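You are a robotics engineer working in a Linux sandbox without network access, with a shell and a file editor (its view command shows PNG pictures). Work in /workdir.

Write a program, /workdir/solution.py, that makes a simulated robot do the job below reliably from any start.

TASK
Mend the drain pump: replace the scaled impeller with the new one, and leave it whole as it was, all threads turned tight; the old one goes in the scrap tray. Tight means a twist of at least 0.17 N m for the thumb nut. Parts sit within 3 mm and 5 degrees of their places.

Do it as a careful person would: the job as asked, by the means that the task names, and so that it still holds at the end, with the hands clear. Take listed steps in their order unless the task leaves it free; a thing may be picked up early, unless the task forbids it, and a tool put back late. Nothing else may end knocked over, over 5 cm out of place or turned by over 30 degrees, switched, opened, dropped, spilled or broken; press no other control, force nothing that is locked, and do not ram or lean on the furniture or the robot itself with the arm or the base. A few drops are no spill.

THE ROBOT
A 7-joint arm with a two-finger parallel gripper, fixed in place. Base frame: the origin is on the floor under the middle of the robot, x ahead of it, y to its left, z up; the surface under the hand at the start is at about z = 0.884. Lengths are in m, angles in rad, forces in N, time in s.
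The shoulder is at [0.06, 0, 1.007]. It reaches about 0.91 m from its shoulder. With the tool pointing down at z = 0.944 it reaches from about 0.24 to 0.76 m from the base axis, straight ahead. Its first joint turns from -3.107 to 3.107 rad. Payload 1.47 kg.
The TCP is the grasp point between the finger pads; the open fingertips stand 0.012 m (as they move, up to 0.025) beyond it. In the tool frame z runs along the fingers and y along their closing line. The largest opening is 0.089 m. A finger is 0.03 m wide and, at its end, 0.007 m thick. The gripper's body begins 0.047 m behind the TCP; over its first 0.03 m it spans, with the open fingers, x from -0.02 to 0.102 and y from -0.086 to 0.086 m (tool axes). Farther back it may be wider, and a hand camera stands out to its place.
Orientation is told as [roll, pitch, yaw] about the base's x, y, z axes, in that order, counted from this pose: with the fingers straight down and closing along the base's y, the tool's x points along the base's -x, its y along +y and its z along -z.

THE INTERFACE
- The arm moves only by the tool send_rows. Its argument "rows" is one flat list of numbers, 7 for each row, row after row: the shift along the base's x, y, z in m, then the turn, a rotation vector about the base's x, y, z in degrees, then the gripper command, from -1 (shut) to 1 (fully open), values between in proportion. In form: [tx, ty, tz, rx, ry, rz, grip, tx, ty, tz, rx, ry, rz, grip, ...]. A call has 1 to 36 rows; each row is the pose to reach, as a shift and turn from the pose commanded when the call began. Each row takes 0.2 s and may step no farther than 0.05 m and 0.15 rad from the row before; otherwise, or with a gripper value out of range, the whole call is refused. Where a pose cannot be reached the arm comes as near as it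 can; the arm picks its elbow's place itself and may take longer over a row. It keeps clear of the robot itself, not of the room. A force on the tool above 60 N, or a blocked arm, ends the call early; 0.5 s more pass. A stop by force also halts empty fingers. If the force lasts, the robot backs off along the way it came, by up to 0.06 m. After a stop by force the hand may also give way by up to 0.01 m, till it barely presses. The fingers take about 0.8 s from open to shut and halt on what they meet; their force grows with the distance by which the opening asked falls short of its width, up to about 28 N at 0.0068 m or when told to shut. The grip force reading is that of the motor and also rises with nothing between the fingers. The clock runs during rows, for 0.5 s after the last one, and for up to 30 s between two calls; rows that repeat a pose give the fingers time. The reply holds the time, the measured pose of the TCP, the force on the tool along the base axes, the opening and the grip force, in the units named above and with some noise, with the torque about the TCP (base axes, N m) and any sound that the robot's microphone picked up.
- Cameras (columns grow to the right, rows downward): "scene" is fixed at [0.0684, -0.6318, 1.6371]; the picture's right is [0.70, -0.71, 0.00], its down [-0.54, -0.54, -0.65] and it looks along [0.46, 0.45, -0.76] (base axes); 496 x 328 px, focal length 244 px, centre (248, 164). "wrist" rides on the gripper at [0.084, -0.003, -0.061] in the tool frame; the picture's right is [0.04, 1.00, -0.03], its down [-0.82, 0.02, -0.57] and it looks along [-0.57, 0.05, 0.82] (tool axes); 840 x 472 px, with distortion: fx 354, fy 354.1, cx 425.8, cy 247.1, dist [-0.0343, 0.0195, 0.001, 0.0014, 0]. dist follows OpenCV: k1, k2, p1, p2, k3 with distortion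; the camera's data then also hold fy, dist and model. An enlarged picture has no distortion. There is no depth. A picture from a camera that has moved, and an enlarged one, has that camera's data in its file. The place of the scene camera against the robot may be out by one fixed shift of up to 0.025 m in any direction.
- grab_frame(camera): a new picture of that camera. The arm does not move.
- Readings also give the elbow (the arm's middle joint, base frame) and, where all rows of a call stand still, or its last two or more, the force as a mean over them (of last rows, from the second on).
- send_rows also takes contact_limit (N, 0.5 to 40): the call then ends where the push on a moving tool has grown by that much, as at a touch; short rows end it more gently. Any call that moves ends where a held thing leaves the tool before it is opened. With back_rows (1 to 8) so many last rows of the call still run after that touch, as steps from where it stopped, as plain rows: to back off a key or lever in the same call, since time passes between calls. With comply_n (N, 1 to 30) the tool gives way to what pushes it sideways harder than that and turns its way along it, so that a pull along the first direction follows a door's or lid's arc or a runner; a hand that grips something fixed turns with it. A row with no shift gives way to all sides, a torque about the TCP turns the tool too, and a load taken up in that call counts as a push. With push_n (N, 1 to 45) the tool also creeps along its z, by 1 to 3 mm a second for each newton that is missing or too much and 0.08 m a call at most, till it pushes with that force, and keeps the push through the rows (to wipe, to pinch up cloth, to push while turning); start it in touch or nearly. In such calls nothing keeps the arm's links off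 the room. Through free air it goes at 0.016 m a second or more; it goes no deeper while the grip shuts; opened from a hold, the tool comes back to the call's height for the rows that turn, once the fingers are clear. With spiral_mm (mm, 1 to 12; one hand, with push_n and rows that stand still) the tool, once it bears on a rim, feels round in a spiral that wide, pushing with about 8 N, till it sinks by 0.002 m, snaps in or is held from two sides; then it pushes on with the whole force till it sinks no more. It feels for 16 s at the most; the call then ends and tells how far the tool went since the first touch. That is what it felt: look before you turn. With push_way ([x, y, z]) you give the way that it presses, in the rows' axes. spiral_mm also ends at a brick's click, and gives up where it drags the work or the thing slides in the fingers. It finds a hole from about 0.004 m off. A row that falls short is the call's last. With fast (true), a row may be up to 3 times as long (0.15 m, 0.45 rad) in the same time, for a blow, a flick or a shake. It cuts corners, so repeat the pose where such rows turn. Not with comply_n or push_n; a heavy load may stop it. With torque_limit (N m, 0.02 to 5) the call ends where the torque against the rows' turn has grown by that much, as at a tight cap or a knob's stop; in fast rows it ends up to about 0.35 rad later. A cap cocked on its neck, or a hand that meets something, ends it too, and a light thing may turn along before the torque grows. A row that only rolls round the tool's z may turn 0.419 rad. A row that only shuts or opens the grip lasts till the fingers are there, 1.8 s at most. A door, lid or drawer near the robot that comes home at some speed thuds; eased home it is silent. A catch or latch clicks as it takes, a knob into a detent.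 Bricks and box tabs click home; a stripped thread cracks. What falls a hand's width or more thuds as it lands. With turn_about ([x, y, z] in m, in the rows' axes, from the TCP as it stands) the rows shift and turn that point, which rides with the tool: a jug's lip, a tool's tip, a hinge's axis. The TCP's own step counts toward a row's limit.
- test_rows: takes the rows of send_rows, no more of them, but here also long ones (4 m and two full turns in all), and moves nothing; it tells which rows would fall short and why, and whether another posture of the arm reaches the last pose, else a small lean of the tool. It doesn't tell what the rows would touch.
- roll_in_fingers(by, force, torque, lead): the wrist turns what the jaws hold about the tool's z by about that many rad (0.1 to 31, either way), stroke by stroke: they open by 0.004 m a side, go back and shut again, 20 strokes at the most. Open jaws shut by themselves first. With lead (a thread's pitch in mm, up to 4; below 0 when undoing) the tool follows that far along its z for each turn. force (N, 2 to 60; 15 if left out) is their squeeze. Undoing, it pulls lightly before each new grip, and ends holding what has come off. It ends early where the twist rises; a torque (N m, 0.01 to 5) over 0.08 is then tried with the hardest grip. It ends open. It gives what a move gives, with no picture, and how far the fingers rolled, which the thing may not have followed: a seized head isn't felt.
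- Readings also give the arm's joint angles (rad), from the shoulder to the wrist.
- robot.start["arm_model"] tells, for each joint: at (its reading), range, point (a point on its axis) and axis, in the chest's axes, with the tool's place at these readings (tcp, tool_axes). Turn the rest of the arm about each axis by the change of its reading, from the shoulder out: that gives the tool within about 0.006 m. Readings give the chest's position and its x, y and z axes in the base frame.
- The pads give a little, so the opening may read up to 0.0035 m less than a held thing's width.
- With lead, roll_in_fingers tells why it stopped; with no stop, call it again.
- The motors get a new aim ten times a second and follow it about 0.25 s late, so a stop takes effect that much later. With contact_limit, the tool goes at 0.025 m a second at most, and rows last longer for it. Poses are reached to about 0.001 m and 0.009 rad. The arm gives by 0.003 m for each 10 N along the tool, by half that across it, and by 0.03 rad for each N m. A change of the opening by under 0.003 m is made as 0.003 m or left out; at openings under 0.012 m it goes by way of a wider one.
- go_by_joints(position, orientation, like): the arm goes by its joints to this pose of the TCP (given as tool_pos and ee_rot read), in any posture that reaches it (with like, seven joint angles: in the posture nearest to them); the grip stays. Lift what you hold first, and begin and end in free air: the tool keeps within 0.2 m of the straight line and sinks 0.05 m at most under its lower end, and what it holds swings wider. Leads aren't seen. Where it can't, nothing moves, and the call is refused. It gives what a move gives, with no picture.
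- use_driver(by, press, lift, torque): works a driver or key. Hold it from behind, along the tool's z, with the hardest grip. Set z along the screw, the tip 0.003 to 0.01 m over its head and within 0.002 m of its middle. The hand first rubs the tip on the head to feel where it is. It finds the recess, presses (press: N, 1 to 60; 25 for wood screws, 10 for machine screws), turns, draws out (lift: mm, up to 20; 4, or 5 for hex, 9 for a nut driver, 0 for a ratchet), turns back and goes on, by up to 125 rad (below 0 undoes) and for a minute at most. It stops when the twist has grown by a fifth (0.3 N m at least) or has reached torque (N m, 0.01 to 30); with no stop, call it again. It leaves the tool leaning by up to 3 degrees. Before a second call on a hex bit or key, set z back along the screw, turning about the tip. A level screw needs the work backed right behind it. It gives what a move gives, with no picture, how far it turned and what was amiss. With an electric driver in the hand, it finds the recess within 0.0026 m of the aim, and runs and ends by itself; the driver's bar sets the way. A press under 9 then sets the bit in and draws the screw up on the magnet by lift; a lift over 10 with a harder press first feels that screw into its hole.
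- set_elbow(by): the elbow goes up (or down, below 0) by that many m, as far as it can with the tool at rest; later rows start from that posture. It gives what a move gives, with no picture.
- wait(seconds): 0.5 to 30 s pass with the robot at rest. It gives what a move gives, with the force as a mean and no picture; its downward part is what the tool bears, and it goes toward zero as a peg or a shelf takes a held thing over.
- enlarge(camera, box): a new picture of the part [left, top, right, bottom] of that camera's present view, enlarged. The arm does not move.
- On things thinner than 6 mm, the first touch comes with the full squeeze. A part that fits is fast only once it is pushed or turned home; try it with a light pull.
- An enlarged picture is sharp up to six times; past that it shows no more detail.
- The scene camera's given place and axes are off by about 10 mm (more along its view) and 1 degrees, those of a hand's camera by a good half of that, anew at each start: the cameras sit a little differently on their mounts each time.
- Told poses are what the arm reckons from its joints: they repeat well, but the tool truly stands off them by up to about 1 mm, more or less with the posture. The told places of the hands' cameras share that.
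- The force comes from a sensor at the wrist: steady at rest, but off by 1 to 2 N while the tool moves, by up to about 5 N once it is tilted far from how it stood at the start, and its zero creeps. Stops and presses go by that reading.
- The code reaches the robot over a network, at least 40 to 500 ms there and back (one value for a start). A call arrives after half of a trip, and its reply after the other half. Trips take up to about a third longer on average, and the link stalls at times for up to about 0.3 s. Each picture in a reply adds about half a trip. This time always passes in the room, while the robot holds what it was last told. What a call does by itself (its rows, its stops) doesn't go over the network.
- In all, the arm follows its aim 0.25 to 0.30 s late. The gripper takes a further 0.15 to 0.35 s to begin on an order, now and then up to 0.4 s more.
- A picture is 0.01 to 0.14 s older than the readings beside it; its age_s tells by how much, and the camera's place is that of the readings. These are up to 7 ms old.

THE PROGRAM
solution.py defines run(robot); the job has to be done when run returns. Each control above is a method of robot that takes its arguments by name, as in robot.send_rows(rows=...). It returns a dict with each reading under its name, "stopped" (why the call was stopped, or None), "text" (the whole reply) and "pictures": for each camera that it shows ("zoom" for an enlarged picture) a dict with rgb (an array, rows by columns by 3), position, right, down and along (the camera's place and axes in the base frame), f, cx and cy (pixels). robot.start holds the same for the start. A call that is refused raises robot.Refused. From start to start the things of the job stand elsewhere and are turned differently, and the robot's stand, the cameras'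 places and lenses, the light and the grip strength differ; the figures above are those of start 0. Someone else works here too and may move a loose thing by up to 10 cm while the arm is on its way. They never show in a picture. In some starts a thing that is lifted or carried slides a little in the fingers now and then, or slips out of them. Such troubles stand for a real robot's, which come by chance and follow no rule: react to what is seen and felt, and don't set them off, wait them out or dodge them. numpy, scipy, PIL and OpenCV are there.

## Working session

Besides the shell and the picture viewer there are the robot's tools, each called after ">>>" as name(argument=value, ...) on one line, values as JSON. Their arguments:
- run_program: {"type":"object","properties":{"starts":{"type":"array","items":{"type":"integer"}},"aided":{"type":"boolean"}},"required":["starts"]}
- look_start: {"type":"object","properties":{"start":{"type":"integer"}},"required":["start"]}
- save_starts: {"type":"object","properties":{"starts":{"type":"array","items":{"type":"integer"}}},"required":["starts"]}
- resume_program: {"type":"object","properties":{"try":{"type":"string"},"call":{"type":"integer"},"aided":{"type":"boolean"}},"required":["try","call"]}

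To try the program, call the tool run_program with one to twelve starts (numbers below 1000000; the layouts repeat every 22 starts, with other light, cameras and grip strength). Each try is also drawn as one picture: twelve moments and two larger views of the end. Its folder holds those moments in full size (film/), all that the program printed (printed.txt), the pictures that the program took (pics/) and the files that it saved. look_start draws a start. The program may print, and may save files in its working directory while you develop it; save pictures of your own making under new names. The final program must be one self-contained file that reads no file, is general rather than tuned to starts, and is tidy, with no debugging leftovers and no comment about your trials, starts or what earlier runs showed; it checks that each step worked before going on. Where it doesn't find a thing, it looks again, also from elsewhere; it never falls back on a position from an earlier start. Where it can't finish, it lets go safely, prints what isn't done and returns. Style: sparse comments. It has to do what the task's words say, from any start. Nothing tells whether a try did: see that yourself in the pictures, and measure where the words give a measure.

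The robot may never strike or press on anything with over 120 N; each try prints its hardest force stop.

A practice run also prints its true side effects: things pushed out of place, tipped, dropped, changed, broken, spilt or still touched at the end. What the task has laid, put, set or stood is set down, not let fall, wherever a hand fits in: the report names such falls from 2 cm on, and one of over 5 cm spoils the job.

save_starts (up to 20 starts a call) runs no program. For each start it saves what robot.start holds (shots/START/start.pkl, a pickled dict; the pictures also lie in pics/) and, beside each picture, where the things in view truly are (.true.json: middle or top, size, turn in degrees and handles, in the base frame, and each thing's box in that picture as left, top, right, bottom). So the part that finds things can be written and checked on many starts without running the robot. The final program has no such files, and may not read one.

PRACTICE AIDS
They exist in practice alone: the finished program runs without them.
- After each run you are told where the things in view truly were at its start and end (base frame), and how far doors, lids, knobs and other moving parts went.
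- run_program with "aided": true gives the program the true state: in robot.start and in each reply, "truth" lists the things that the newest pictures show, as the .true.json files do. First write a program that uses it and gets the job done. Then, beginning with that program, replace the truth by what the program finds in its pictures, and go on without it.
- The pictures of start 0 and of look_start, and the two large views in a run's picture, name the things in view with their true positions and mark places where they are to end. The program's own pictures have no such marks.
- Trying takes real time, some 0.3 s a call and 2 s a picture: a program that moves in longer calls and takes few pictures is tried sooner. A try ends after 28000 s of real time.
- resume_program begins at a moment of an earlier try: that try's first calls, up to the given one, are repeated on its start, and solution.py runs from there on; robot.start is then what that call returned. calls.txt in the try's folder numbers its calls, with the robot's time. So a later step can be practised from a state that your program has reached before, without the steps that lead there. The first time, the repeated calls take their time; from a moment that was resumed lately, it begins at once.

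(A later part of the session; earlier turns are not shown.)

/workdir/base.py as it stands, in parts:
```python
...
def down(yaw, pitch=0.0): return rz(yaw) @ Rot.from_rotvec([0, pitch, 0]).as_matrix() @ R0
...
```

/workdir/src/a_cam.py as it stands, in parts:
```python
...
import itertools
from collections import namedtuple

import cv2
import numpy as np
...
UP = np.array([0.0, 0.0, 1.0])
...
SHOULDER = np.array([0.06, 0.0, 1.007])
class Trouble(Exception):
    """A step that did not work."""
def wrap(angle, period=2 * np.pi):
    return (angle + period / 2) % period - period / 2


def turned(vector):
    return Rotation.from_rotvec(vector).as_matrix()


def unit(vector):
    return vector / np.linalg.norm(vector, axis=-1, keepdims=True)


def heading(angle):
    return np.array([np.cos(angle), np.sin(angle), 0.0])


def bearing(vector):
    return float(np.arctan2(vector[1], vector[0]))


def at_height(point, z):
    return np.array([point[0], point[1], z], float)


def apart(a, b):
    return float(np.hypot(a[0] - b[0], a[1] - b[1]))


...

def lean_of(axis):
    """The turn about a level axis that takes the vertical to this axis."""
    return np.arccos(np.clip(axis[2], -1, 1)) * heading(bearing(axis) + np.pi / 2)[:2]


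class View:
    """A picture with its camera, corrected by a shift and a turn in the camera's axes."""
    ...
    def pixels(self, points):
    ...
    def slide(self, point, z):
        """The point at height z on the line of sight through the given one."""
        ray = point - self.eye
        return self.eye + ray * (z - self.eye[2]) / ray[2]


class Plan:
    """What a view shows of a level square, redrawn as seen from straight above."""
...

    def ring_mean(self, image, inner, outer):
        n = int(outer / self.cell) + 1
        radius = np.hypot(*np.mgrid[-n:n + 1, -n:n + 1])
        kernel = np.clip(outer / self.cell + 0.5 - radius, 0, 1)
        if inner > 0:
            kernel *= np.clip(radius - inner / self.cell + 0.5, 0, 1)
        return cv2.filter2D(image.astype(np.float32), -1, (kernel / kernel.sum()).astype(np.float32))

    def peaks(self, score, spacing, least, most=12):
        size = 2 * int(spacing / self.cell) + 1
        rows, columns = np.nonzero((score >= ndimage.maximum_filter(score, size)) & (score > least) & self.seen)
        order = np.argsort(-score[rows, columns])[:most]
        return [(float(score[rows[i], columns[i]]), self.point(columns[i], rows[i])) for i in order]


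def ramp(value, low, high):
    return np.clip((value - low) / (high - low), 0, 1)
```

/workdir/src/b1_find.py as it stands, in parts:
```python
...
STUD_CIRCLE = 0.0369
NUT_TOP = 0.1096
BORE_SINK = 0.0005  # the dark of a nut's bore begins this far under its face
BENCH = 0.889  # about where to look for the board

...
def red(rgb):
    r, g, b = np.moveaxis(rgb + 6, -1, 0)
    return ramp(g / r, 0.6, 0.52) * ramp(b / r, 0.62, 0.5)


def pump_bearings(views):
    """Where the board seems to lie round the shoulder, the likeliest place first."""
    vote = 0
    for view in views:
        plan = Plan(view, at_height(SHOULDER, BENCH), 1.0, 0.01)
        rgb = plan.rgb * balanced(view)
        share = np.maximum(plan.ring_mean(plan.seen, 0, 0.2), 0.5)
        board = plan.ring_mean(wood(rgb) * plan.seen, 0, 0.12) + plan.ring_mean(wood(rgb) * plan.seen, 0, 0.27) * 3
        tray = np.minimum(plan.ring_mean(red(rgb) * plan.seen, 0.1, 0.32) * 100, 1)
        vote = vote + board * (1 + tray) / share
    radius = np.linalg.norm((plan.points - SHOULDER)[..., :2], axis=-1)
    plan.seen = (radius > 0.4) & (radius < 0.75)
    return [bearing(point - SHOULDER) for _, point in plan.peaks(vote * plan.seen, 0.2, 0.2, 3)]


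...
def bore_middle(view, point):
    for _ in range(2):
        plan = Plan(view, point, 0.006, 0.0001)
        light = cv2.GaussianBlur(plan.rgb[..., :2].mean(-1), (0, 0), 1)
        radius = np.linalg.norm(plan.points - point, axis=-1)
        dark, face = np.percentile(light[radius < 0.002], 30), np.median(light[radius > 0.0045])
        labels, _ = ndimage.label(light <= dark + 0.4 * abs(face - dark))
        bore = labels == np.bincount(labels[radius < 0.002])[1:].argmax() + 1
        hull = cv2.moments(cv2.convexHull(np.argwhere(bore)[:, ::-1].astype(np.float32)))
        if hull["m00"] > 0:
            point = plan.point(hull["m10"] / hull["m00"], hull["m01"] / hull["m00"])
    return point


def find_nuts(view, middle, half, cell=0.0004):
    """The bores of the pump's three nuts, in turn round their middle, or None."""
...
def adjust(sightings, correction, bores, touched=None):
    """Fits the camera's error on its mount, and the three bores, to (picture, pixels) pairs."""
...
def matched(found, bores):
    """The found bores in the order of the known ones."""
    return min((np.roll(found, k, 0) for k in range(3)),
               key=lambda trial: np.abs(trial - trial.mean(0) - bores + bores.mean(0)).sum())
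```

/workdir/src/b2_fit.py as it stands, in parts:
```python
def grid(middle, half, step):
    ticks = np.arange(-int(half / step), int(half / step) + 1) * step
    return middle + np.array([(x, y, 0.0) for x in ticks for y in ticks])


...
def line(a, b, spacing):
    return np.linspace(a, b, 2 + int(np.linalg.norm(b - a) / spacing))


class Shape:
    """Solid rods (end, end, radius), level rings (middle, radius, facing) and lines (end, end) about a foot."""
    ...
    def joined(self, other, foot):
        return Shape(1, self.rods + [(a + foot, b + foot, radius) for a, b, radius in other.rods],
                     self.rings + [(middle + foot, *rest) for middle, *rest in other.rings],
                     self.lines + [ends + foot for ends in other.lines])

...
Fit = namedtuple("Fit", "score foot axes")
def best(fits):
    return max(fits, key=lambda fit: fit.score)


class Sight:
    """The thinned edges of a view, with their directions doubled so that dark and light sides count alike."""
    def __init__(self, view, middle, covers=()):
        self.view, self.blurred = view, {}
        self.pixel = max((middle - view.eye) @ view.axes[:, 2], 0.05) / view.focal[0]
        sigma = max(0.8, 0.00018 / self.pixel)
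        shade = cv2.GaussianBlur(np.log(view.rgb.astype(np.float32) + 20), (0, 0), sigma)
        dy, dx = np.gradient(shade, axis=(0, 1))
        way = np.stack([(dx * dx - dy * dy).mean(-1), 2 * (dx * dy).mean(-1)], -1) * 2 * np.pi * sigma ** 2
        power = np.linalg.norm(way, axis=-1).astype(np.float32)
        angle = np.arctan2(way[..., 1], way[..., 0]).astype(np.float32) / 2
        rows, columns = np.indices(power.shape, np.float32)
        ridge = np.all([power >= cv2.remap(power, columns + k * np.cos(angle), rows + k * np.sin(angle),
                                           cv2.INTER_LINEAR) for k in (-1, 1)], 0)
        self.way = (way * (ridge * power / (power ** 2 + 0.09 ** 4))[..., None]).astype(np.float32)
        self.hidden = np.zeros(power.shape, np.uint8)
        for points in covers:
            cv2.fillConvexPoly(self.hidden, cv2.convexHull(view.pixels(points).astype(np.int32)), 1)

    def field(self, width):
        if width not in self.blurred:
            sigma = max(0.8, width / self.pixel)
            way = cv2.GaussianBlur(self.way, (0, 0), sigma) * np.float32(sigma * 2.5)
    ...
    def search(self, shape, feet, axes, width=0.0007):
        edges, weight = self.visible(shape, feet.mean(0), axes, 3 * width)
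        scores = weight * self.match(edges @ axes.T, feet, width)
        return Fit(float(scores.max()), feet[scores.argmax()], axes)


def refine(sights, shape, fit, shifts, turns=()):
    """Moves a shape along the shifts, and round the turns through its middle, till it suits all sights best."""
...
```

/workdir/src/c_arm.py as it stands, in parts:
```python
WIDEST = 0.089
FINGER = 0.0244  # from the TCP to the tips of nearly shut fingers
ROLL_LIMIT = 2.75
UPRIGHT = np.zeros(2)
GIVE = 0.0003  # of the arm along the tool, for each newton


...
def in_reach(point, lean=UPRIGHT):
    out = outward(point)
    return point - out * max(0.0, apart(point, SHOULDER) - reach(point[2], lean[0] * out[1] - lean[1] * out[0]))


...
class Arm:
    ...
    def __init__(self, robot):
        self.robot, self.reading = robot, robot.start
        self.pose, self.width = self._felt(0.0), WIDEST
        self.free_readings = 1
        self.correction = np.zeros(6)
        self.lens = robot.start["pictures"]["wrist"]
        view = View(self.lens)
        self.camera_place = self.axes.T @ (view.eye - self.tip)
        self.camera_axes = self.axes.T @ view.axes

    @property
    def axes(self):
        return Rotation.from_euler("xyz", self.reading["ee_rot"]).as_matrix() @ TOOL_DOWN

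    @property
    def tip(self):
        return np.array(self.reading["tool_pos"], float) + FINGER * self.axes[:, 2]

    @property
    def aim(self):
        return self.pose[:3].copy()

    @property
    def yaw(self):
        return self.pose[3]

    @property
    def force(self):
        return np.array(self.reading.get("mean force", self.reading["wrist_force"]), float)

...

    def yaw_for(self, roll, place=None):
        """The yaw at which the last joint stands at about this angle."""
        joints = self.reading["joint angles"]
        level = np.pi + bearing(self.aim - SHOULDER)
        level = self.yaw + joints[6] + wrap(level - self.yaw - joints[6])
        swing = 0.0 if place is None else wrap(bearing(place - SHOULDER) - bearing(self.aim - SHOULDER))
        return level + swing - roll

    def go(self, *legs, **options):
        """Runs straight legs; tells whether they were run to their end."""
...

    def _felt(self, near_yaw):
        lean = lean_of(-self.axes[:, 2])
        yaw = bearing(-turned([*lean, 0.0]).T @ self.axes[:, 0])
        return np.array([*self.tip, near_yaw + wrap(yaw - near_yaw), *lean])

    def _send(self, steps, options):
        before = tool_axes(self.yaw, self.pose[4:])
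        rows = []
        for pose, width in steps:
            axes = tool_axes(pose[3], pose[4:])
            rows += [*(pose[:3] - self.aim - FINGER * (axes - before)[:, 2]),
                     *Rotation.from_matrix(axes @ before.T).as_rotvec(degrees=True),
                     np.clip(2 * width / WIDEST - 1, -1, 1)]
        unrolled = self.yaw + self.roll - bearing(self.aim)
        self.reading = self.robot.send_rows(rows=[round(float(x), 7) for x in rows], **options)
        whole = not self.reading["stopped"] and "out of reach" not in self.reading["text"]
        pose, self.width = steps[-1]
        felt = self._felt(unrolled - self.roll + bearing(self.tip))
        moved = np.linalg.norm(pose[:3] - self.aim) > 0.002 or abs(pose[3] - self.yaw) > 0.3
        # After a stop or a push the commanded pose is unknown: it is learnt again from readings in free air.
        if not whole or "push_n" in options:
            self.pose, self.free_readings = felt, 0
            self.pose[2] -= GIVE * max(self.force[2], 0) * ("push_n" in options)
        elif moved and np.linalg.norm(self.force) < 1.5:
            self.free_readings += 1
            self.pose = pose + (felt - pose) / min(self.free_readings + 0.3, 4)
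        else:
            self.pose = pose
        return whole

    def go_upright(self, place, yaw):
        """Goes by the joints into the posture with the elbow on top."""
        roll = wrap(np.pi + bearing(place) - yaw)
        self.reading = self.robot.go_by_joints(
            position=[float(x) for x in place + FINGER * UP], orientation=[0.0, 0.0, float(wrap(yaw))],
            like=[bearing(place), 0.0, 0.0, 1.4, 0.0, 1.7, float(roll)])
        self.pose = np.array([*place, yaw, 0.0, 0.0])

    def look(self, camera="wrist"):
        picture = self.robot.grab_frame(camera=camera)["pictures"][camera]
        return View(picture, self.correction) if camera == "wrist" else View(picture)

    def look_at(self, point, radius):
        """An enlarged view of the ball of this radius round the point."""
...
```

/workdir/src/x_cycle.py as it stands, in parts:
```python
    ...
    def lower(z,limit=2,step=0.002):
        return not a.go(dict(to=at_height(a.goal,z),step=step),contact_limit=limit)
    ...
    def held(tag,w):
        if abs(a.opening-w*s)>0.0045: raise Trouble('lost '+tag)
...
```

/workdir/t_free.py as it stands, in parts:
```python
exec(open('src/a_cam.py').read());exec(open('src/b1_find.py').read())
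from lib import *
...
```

```bash
cd /workdir && cp src/c_arm.py src/old_c_arm.py && python - <<'E'
s=open('src/c_arm.py').read()
s=s.replace('''ROLL_LIMIT = 2.75
UPRIGHT = np.zeros(2)
GIVE = 0.0003  # of the arm along the tool, for each newton
''','''PAD = 0.015  # half the width of a finger
ROLL_LIMIT = 2.6
UPRIGHT = np.zeros(2)
GIVE = 0.0003  # of the arm along the tool, for each newton
# The hand as boxes: along the tool's x, outward from a pad's face, and back from the tips.
HAND = np.array([[[-PAD, -1, 0], [PAD, 0.007, 0.04]],
                 [[-PAD, -1, 0.012], [PAD, 0.022, 0.08]],
                 [[-0.02, -1, 0.045], [0.02, 0.042, 0.12]],
                 [[-0.02, -1, 0.071], [0.102, 0.042, 0.14]],
                 [[-0.042, -1, 0.1], [0.045, 0.042, 0.3]]])


def clearance(points, tips, axes, width):
    """How far the hand stays from the nearest of these points."""
    x, y, z = ((points - tips) @ axes).T
    local = np.stack([x, np.abs(y) - width / 2, -z], -1)
    return min(np.maximum(low - local, local - high).max(1).min() for low, high in HAND)


def pitched(yaw, angle):
    """The lean that takes the hand away from its camera's side."""
    return angle * heading(yaw + np.pi / 2)[:2]
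''')
s=s.replace('''        self.free_readings = 1
''','''        self.free_readings, self.zero = 1, np.zeros(2)
''')
s=s.replace('''    @property
    def opening(self):''','''    @property
    def push(self):
        return self.force[2] - self.zero[0]

    @property
    def twist(self):
        return self.reading["ft_torque"][2] - self.zero[1]

    @property
    def opening(self):''')
s=s.replace('''    def yaw_for(self, roll, place=None):''','''    @property
    def fingers(self):
        """The corners of both fingers, which draw back as they open."""
        corners = np.array([(x, self.opening / 2 + y * (0.007 + 0.3 * back), -back - 1.57 * self.opening ** 2)
                            for x in (-PAD, PAD) for y in (0, 1) for back in (0, 0.06)])
        return [self.tip + corners * [1, side, 1] @ self.axes.T for side in (-1, 1)]

    def tare(self):
        self.zero = np.array([self.force[2], self.reading["ft_torque"][2]])

    def yaw_for(self, roll, place):''')
s=s.replace('''        swing = 0.0 if place is None else wrap(bearing(place - SHOULDER) - bearing(self.aim - SHOULDER))
        return level + swing - roll
''','''        return level + wrap(bearing(place - SHOULDER) - bearing(self.aim - SHOULDER)) - roll

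    def yaw_like(self, yaw, period, roll, place):
        """Of the yaws that equal this one but for whole periods, the one nearest to that angle of the last joint."""
        near = self.yaw_for(roll, place)
        return near + wrap(yaw - near, period)
''')
s=s.replace('''        joints = self.reading["joint angles"]
        level = np.pi + bearing(self.aim - SHOULDER)
        level = self.yaw + joints[6] + wrap(level - self.yaw - joints[6])
''','''        level = self.yaw + self.roll
        level += wrap(np.pi + bearing(self.aim - SHOULDER) - level)
''')
s=s.replace('''    def _felt(self, near_yaw):''','''    def lower(self, place, limit=2.0, step=0.002):
        """Sinks gently toward the place; tells whether it came to bear on something."""
        for _ in range(4):
            if self.go(dict(to=place, step=step, hold=1), contact_limit=limit):
                return self.push > limit
            self.go(dict(to=at_height(place, self.aim[2] - 0.0008), hold=2))
            if self.push > 0.8:
                return True
        raise Trouble("the hand does not get down to its place")

    def press(self, force):
        """Sinks or rises a little, till the hand bears down with about this force."""
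        for _ in range(5):
            missing = force - self.push
            if abs(missing) < 1.8:
                break
            self.go(dict(to=self.aim - UP * np.clip(missing * GIVE, -0.004, 0.002), hold=2))

    def _felt(self, near_yaw):''')
s=s.replace('''        # After a stop or a push the commanded pose is unknown: it is learnt again from readings in free air.
        if not whole or "push_n" in options:
            self.pose, self.free_readings = felt, 0
            self.pose[2] -= GIVE * max(self.force[2], 0) * ("push_n" in options)
''','''        # After a stop the commanded pose is unknown: it is learnt again from readings in free air.
        if not whole:
            self.pose, self.free_readings = felt, 0
''')
s=s.replace('''    def look(self, camera="wrist"):
        picture = self.robot.grab_frame(camera=camera)["pictures"][camera]
        return View(picture, self.correction) if camera == "wrist" else View(picture)
''','''    def look(self):
        return View(self.robot.grab_frame(camera="wrist")["pictures"]["wrist"], self.correction)
''')
open('src/c_arm.py','w').write(s)

s=open('src/a_cam.py').read()
s=s.replace('''def lean_of(axis):
    """The turn about a level axis that takes the vertical to this axis."""
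    return np.arccos(np.clip(axis[2], -1, 1)) * heading(bearing(axis) + np.pi / 2)[:2]
''','''def tilt_of(axis):
    return float(np.arccos(np.clip(axis[2], -1, 1)))


def lean_of(axis):
    """The turn about a level axis that takes the vertical to this axis."""
    return tilt_of(axis) * heading(bearing(axis) + np.pi / 2)[:2]
''')
s=s.replace('''from collections import namedtuple
''','''from collections import namedtuple
from dataclasses import dataclass
''')
s=s.replace('''    def ring_mean(self''','''    def distance(self, point):
        return np.linalg.norm((self.points - point)[..., :2], axis=-1)

    def ring_mean(self''')
open('src/a_cam.py','w').write(s)

s=open('src/b2_fit.py').read()
s=s.replace('''        for points in covers:
            cv2.fillConvexPoly(self.hidden, cv2.convexHull(view.pixels(points).astype(np.int32)), 1)
''','''        for points in covers:
            self.cover(points)

    def cover(self, points):
        cv2.fillConvexPoly(self.hidden, cv2.convexHull(self.view.pixels(points).astype(np.int32)), 1)
''')
open('src/b2_fit.py','w').write(s)

s=open('src/b1_find.py').read()
s=s.replace('''def pump_bearings(views):''','''def speckled(rgb):
    shade = np.log(rgb.mean(-1) + 20)
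    contrast = np.sqrt(cv2.GaussianBlur((shade - cv2.medianBlur(shade, 5)) ** 2, (0, 0), 1.5))
    r, g, b = np.moveaxis(rgb + 4, -1, 0)
    return ramp(contrast, 0.03, 0.1) * ramp(b / r, 0.98, 0.88) * ramp(b / g, 0.45, 0.6)


def dark_grey(rgb):
    return ramp(np.ptp(rgb, axis=-1) / (rgb.max(-1) + 4), 0.3, 0.2) * ramp(rgb.mean(-1) / np.percentile(rgb, 75), 0.85, 0.7)


def free_room(plan):
    """How far each place lies from the nearest edge of anything."""
    shade = cv2.GaussianBlur(np.log(plan.rgb + 15), (0, 0), 0.0025 / plan.cell)
    shade = 2 * shade - shade.mean(-1, keepdims=True)
    slope = np.sqrt(sum(np.gradient(shade, axis=axis) ** 2 for axis in (0, 1)).mean(-1)) / plan.cell
    edges = ndimage.binary_opening(slope > 22, np.ones((2, 2)))
    return ndimage.distance_transform_edt(plan.seen & ~edges) * plan.cell


def find_tray(view, board):
    """The corners of the red tray near this point of the board, at half its height, or None."""
    plan = Plan(view, board + UP * TRAY_HEIGHT / 2, 0.42, 0.003)
    patches = ndimage.binary_opening(red(plan.rgb) * plan.seen > 0.5, np.ones((3, 3)))
    outlines = cv2.findContours(patches.astype(np.uint8), cv2.RETR_EXTERNAL, cv2.CHAIN_APPROX_SIMPLE)[0]
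    for outline in sorted(outlines, key=cv2.contourArea, reverse=True):
        box = cv2.minAreaRect(outline)
        if 0.06 < min(box[1]) * plan.cell and max(box[1]) * plan.cell < 0.17:
            return np.array([plan.point(*corner) for corner in cv2.boxPoints(box)])
    return None


def pump_bearings(views):''')
s=s.replace('''BENCH = 0.889''','''TRAY_HEIGHT = 0.025
BENCH = 0.889''')
s=s.replace('''    radius = np.linalg.norm((plan.points - SHOULDER)[..., :2], axis=-1)
''','''    radius = plan.distance(SHOULDER)
''').replace('''radius = np.linalg.norm(plan.points - point, axis=-1)''','''radius = plan.distance(point)''')
open('src/b1_find.py','w').write(s)
E
cat > src/b3_parts.py <<'E'


STUDS = [heading(k * 2 * np.pi / 3) for k in range(3)]
LEVEL = np.eye(3)[:2]


@dataclass(eq=False)
class Part:
    name: str
    shape: Shape
    colour: object
    seat: np.ndarray  # of its foot, from the motor's foot
    entry: float  # how far over its seat it first meets the pump
    grip: np.ndarray  # height of the fingertips on it, and its width there
    side_grip: np.ndarray  # height and width where it is taken when it has fallen over
    tilts: tuple  # in which it can come to rest, in degrees
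    weight: float = 1.8  # at the most, in newtons
    push: float = 0.0  # that takes it home
    keyed: bool = False
    seated: bool = True
    lost: bool = False
    fit: Fit = None  # where it was last seen off the pump

    def middle(self, fit):
        return fit.foot + fit.axes @ self.shape.middle

    def points(self, fit):
        return fit.foot + self.shape.points @ fit.axes.T

    def stances(self):
        for tilt in self.tilts:
            for yaw in np.linspace(0, 2 * np.pi, 72 if self.keyed else 18 if tilt % 180 else 1, endpoint=False):
                yield turned(UP * yaw) @ turned([0, np.radians(tilt), 0])


def post(radius, low, high, place=np.zeros(3)):
    return place + UP * low, place + UP * high, radius


def model(mm):
    """The motor, points on its base, and the parts. Sizes are in millimetres; x points away from the outlet."""
    studs = [1000 * STUD_CIRCLE * way for way in STUDS]
    ears = []
    for way in STUDS:
        corners = [way * out + np.cross(UP, way) * side + UP * 37.8
                   for out, side in ((27, 8.4), (45.2, 8.4), (45.2, -8.4), (27, -8.4))]
        ears += zip(corners, corners[1:])
    motor = Shape(mm, [post(46.3, 39, 45.2), post(2.3, 45.2, 75.5)] + [post(2.4, 45.2, 92.5, stud) for stud in studs],
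                  [(UP * 45.3, 21.9, 1)])
    base = mm * np.concatenate([grid(np.array(middle), half, 6) for middle, half in (
        ((0, 12, 4), 54), ((0, -12, 4), 54), ((0, -42, 34), 24), ((-42, 0, 70), 12))])
    housing = Shape(mm, [post(26.1, 0.1, 32.6), post(28.5, 32.6, 37.8), post(17.7, 37.8, 51.6), post(13.2, 51.6, 58.6),
                         ((-20, 0, 16.6), (-62.1, 0, 16.6), 8.7)],
                    [(UP * 58.6, 9.3, 1)] + [(stud + UP * 37.8, 3.1, 1) for stud in studs], ears)
    nut = Shape(mm, [post(12.1, 16.8, 26.5), post(7.55, 0, 16.8)], [(UP * 26.5, 2.7, 1), (UP * 0, 2.7, -1)])
    cap = Shape(mm, [post(6.4, 0.1, 12.5)], [(UP * 14.1, 5.25, 1), (UP * 0, 2.7, -1)])
    impeller = Shape(mm, [post(18.6, 0.2, 2.5), post(6.35, 2.5, 18.6)], [(UP * 18.3, 3.2, 1), (UP * 0, 3.2, -1)])

    def sized(**lengths):
        return {name: mm * np.array(length) for name, length in lengths.items()}

    on_shaft = dict(sized(seat=UP * 49.4, entry=27, grip=(13.4, 12.6), side_grip=(3, 37)), tilts=(0, 90, 150, 180))
    return motor, base, [
        *(Part("thumb nut", nut, brass, tilts=(0, 76, 180),
               **sized(seat=stud + UP * 83.3, entry=10.2, grip=(20.5, 23.5), side_grip=(20.5, 23.5)))
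          for stud in studs),
        Part("housing with its clamp plate", housing, dark_grey, tilts=(0,), weight=4.8, push=8, keyed=True,
             **sized(seat=UP * 45.1, entry=20, grip=(52.5, 26.2), side_grip=(55, 26.2))),
        Part("shaft cap", cap, red, tilts=(0, 90, 180), push=18,
             **sized(seat=UP * 68.7, entry=7.5, grip=(2.5, 12.6), side_grip=(8, 12.6))),
        Part("scaled impeller", impeller, speckled, **on_shaft),
        Part("new impeller", impeller, green, push=4, seated=False, lost=True, **on_shaft)]
E
cat > src/d_bench.py <<'E'


def overlook(azimuth):
    return at_height(SHOULDER + 0.41 * heading(azimuth), BENCH + 0.28)


def measure_nuts(arm, bores):
    """Learns how the hand's camera sits, from views round the nuts and a touch on one. Gives their tops."""
    sightings = []
    for roll, back, up in ((2.6, 0.06, 0.1), (1.3, 0.03, 0.03), (0, -0.02, 0.06), (-1.3, 0.03, 0.05),
                           (-2.6, -0.005, 0.03)):
        middle = bores.mean(0)
        yaw = arm.yaw_for(roll, middle)
        arm.go(dict(to=in_reach(middle - heading(yaw) * back + UP * up), yaw=yaw, hold=1), fast=True)
        view = arm.look_at(middle, 0.066)
        found = find_nuts(view, middle, 0.08)
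        if found is not None:
            sightings.append((view.picture, view.pixels(matched(found, bores))))
        if not sightings:
            return None
        if len(sightings) > 1:
            arm.correction, bores, scatter = adjust(sightings, arm.correction, bores)
    if len(sightings) < 4 or scatter > 2.5:
        return None
    nearest = int(np.argmin([apart(bore, SHOULDER) for bore in bores]))
    bore = bores[nearest]
    arm.go(dict(to=in_reach(bore + UP * 0.022), yaw=arm.yaw_for(-1.3, bore), width=0.008, hold=2), fast=True)
    arm.tare()
    if not arm.lower(bore - UP * 0.03, 3):
        return None
    arm.correction, bores, _ = adjust(sightings, arm.correction, bores, (nearest, arm.tip[2]))
    arm.go(dict(to=arm.aim + UP * 0.02), dict(to=in_reach(bores.mean(0) + UP * 0.03), width=0.06, hold=2))
    return bores + UP * BORE_SINK


def find_pump(arm):
    azimuths = pump_bearings([View(picture) for picture in arm.robot.start["pictures"].values()]) or [0.0]
    for azimuth, aside in itertools.product(azimuths, (0.0, -0.3, 0.3)):
        arm.correction = np.zeros(6)
        arm.go_upright(overlook(azimuth + aside), azimuth + aside + 0.4)
        bores = find_nuts(arm.look(), at_height(SHOULDER + 0.6 * heading(azimuth), BENCH + NUT_TOP), 0.22, 0.0008)
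        tops = None if bores is None else measure_nuts(arm, bores)
        if tops is not None:
            return tops
        arm.go(dict(to=in_reach(at_height(arm.aim, overlook(azimuth)[2])), width=WIDEST))
    raise Trouble("the pump is not to be seen")


class Bench:
    """Knows where the pump, its parts and the tray are, and takes the hand from one to another."""

    def __init__(self, arm):
        self.arm, self.held, self.hold = arm, None, None
        self.tray = self.plan = self.room = None
        tops = find_pump(arm)
        middle = tops.mean(0)
        size = np.mean([apart(top, middle) for top in tops]) / STUD_CIRCLE
        self.mm, self.board = size / 1000, tops[:, 2].min() - NUT_TOP * size
        self.motor, self.base, self.parts = model(self.mm)
        *self.nuts, self.housing, self.cap, self.old, self.new = self.parts
        sight, foot = self.sight(middle - UP * 0.03, 0.07), at_height(middle, self.board)
        self.pump = self.home = best(
            refine([sight], self.assembly(), Fit(0, foot, turned(UP * bearing(top - middle))), LEVEL, UP)
            for top in tops)

    def height(self, mm):
        return self.board + mm * self.mm

    def assembly(self):
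        shape = self.motor
        for part in self.parts:
            if part.seated:
                shape = shape.joined(part.shape, part.seat)
        return shape

    def seat(self, part):
        return self.pump.foot + self.pump.axes @ part.seat

    def pose(self, part):
        if part is self.held:
            return Fit(self.hold.score, self.arm.tip + self.arm.axes @ self.hold.foot, self.arm.axes @ self.hold.axes)
        return self.pump._replace(foot=self.seat(part)) if part.seated else part.fit

    def note_held(self, part, fit):
        axes = self.arm.axes
        self.held, part.seated = part, False
        self.hold = Fit(fit.score, axes.T @ (fit.foot - self.arm.tip), axes.T @ fit.axes)

    def note_released(self):
        self.held.fit, self.held.lost = self.pose(self.held), True
        self.held = None

    def obstacles(self, but):
        points = [self.pump.foot + np.concatenate([self.motor.points, self.base]) @ self.pump.axes.T]
        points += [part.points(self.pose(part)) for part in self.parts if part is not but and not part.lost]
        if self.tray is not None:
            rim = self.tray + UP * TRAY_HEIGHT / 2
            points += [line(a, b, 0.008) for a, b in zip(rim, np.roll(rim, 1, 0))]
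        return np.concatenate(points)

    def safe_height(self):
        hang = self.arm.tip[2] - self.held.points(self.pose(self.held))[:, 2].min() if self.held else 0.0
        return self.height(124 if self.housing.seated else 106) + max(hang, 0.0)

    def travel(self, place, yaw, lean=UPRIGHT, width=None):
        """Goes up, across and down."""
        arm, z = self.arm, max(self.safe_height(), place[2])
        pace = dict(step=0.022, turn=0.25) if self.held else {}
        legs = [dict(pace, to=in_reach(at_height(arm.aim, z), arm.pose[4:]))] if arm.aim[2] < z - 0.003 else []
        legs += [dict(pace, to=in_reach(at_height(place, z), lean), yaw=yaw, lean=lean, width=width or arm.width),
                 dict(to=in_reach(place, lean), step=0.022, hold=2)]
        if not arm.go(*legs, fast=True) and np.linalg.norm(arm.tip - legs[-1]["to"]) > 0.005:
            raise Trouble(f"the hand stopped on its way: {arm.reading['stopped']}")
        arm.tare()

    def sight(self, point, radius):
        return Sight(self.arm.look_at(point, radius), point, self.arm.fingers)

    def withdraw(self):
        place = overlook(bearing(self.pump.foot - SHOULDER))
        yaw = self.arm.yaw_for(2.75, place)
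        self.travel(place, yaw, width=None if self.held else WIDEST)
        if abs(self.arm.reading["joint angles"][2]) > 0.6:
            self.arm.go_upright(place, yaw)

    def survey(self):
        """Notes the tray and the free room, from over the front of the board."""
        self.withdraw()
        view = self.arm.look()
        self.plan = Plan(view, self.pump.foot, 0.36, 0.002)
        self.room = free_room(self.plan)
        self.place_tray(view)

    def views(self):
        """Wide views from the front, the sides and behind."""
        self.withdraw()
        yield self.arm.look()
        for roll, back in ((-1.5, 0.07), (1.5, 0.07), (0.0, 0.0), (-2.6, 0.15), (2.0, 0.2), (0.0, -0.1)):
            yaw = self.arm.yaw_for(roll, self.pump.foot)
            self.travel(at_height(self.pump.foot, self.height(190)) - back * heading(yaw), yaw)
            yield self.arm.look()

    def place_tray(self, view):
        corners = find_tray(view, self.pump.foot)
        if corners is not None:
            self.tray = corners
        return corners is not None

    def place_pump(self, sight, wide=False):
        """Notes where a sight shows the pump; tells whether it does."""
        shape, fit = self.assembly(), self.pump
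        for half, swing, step in [(0.12, np.pi, 0.003)] * wide + [(0.008, 0.24, 0.001)]:
            fit = best([sight.search(shape, grid(fit.foot, half, step), turned(UP * turn) @ fit.axes, 0.7 * step)
                        for turn in np.arange(-swing, swing + 0.001, 40 * step)])
        fit = refine([sight], shape, fit, LEVEL, UP)
        if fit.score > 0.24:
            self.pump = fit
        return fit.score > 0.24

    def check_pump(self):
        """Measures the pump from where the hand is. If it has to be sought, the step is begun anew."""
        middle = at_height(self.pump.foot, self.height(80))
        if not self.place_pump(self.sight(middle, 0.062)):
            found = any(self.place_pump(self.sight(middle, 0.17), wide=True) for _ in self.views())
            raise Trouble("the pump has shifted" if found else "the pump is not to be seen")

    def confirm(self, part, shifts=LEVEL):
        """Measures a loose part where it should be; tells whether it is there."""
        fit = part.fit
        sight = self.sight(part.middle(fit), min(part.shape.radius + 0.017, 0.068))
        swings = part.keyed or 0.3 < tilt_of(fit.axes[:, 2]) < 2.9
        start = best(sight.search(part.shape, grid(fit.foot, 0.01, 0.001), turned(UP * turn) @ fit.axes)
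                     for turn in ((-0.1, -0.05, 0, 0.05, 0.1) if swings else (0,)))
        found = refine([sight], part.shape, start, shifts, [UP] * swings)
        part.lost = found.score < min(0.28 if part.keyed else 0.42, 0.7 * fit.score)
        if not part.lost:
            part.fit = found
        return not part.lost

    def seek(self, part):
        """Looks for a part all round the pump, in whatever way it lies."""
        for view in self.views():
            glimpses = []
            for point in self.leads(part, view):
                glimpses.append(self.glimpse(part, point))
                if glimpses[-1][1][0].score > 0.6:
                    break
            for sight, fits in sorted(glimpses, key=lambda glimpse: -glimpse[1][0].score)[:2]:
                if fits[0].score > 0.3:
                    fit = self.cross_check(part, sight, fits)
                    if fit.score > (0.27 if part.keyed else 0.36) and self.may_rest(part, fit):
                        part.fit, part.lost = fit, False
                        return
        raise Trouble(f"the {part.name} is not to be seen")

    def twins(self, part):
        return [other.middle(self.pose(other)) for other in self.parts
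                if other.shape is part.shape and other is not part and not other.lost]

    def may_rest(self, part, fit):
        lowest = part.points(fit)[:, 2].min() - self.board
        return (-0.015 < lowest < (0.11 if apart(fit.foot, self.pump.foot) < 0.09 else 0.03)
                and all(np.linalg.norm(twin - part.middle(fit)) > 0.01 for twin in self.twins(part)))

    def leads(self, part, view):
        """Spots of the part's colour and size, the likeliest first."""
        near = part.middle(part.fit) if part.fit else self.pump.foot
        plan = Plan(view, at_height(near, self.board + part.shape.middle[2] - 0.004), 0.32, 0.0015)
        colour, radius = part.colour(plan.rgb) * plan.seen, min(part.shape.radius, 0.03)
        score = plan.ring_mean(colour, 0, radius) - plan.ring_mean(colour, 1.9 * radius, 2.6 * radius)
        score *= (1 - plan.distance(near) / 0.55) * (plan.distance(SHOULDER) < 0.84)
        for twin in self.twins(part):
            score *= plan.distance(view.slide(twin, plan.corner[2])) > 1.3 * radius
        return [point for _, point in plan.peaks(score, 0.02, 0.06, 5)] + [at_height(near, plan.corner[2])]

    def glimpse(self, part, point):
        """An enlarged sight toward the point, and the ways of lying that suit it best."""
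        sight = self.sight(point, part.shape.radius + 0.035)
        places = [sight.view.slide(point, point[2] + up) for up in (0.045, 0.09)]
        places = [point] + [place for place in places if apart(place, self.pump.foot) < 0.08]
        fits = [sight.search(part.shape, grid(place - axes @ part.shape.middle, 0.016, 0.001), axes)
                for place in places for axes in part.stances()]
        fits = [refine([sight], part.shape, fit, np.eye(3)) for fit in sorted(fits, key=lambda fit: -fit.score)[:6]]
        return sight, sorted(fits, key=lambda fit: -fit.score)

    def cross_check(self, part, first, fits):
        """Settles the height and the stance by a second sight from another side."""
        arm, middle = self.arm, part.middle(fits[0])
        ray, away = unit(middle - first.view.eye), unit(at_height(middle - self.pump.foot, 0))
        yaw = max((arm.yaw_for(roll, middle) for roll in np.arange(-2.4, 2.5, 0.4)),
                  key=lambda yaw: -max(unit(0.6 * heading(yaw) - UP) @ ray, 0.8) - 0.08 * heading(yaw) @ away)
        self.travel(at_height(middle, max(self.height(124), middle[2] + 0.06)) - 0.035 * heading(yaw), yaw)
        second = self.sight(middle, part.shape.radius + 0.03)
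        results = []
        for fit in fits:
            start = second.search(part.shape, fit.foot + np.outer(np.arange(-0.035, 0.035, 0.001), ray), fit.axes)
            turns = np.eye(3) if part.keyed else fit.axes.T[:2]
            results.append(refine([first, second], part.shape, start, np.eye(3), turns))
        fit = best(results)
        if tilt_of(fit.axes[:, 2]) < 0.08:
            upright = fit._replace(axes=turned(UP * bearing(fit.axes[:, 0])))
            fit = refine([first, second], part.shape, upright, np.eye(3))
        return fit

    def free_spots(self, part):
        """Places with room for a part, within easy reach and clear of the pump, the best first."""
        plan, radius = self.plan, part.shape.radius
        room = self.room if self.tray is None else np.minimum(self.room, plan.distance(self.tray.mean(0)) - 0.08)
        for other in self.parts:
            if other is not part and not other.seated and not other.lost:
                room = np.minimum(room, plan.distance(other.fit.foot) - other.shape.radius)
        away, out = plan.distance(self.pump.foot), plan.distance(SHOULDER)
        allowed = (away > 0.14 + radius) & (away < 0.28) & (out < min(0.6, apart(self.pump.foot, SHOULDER)))
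        score = (np.minimum(room - radius, 0.045) + 0.05 * (0.28 - away)) * allowed * (out > 0.3)
        return [point for _, point in plan.peaks(score, 0.03, 0.02, 6)]
E
```

```text
(no output)
```

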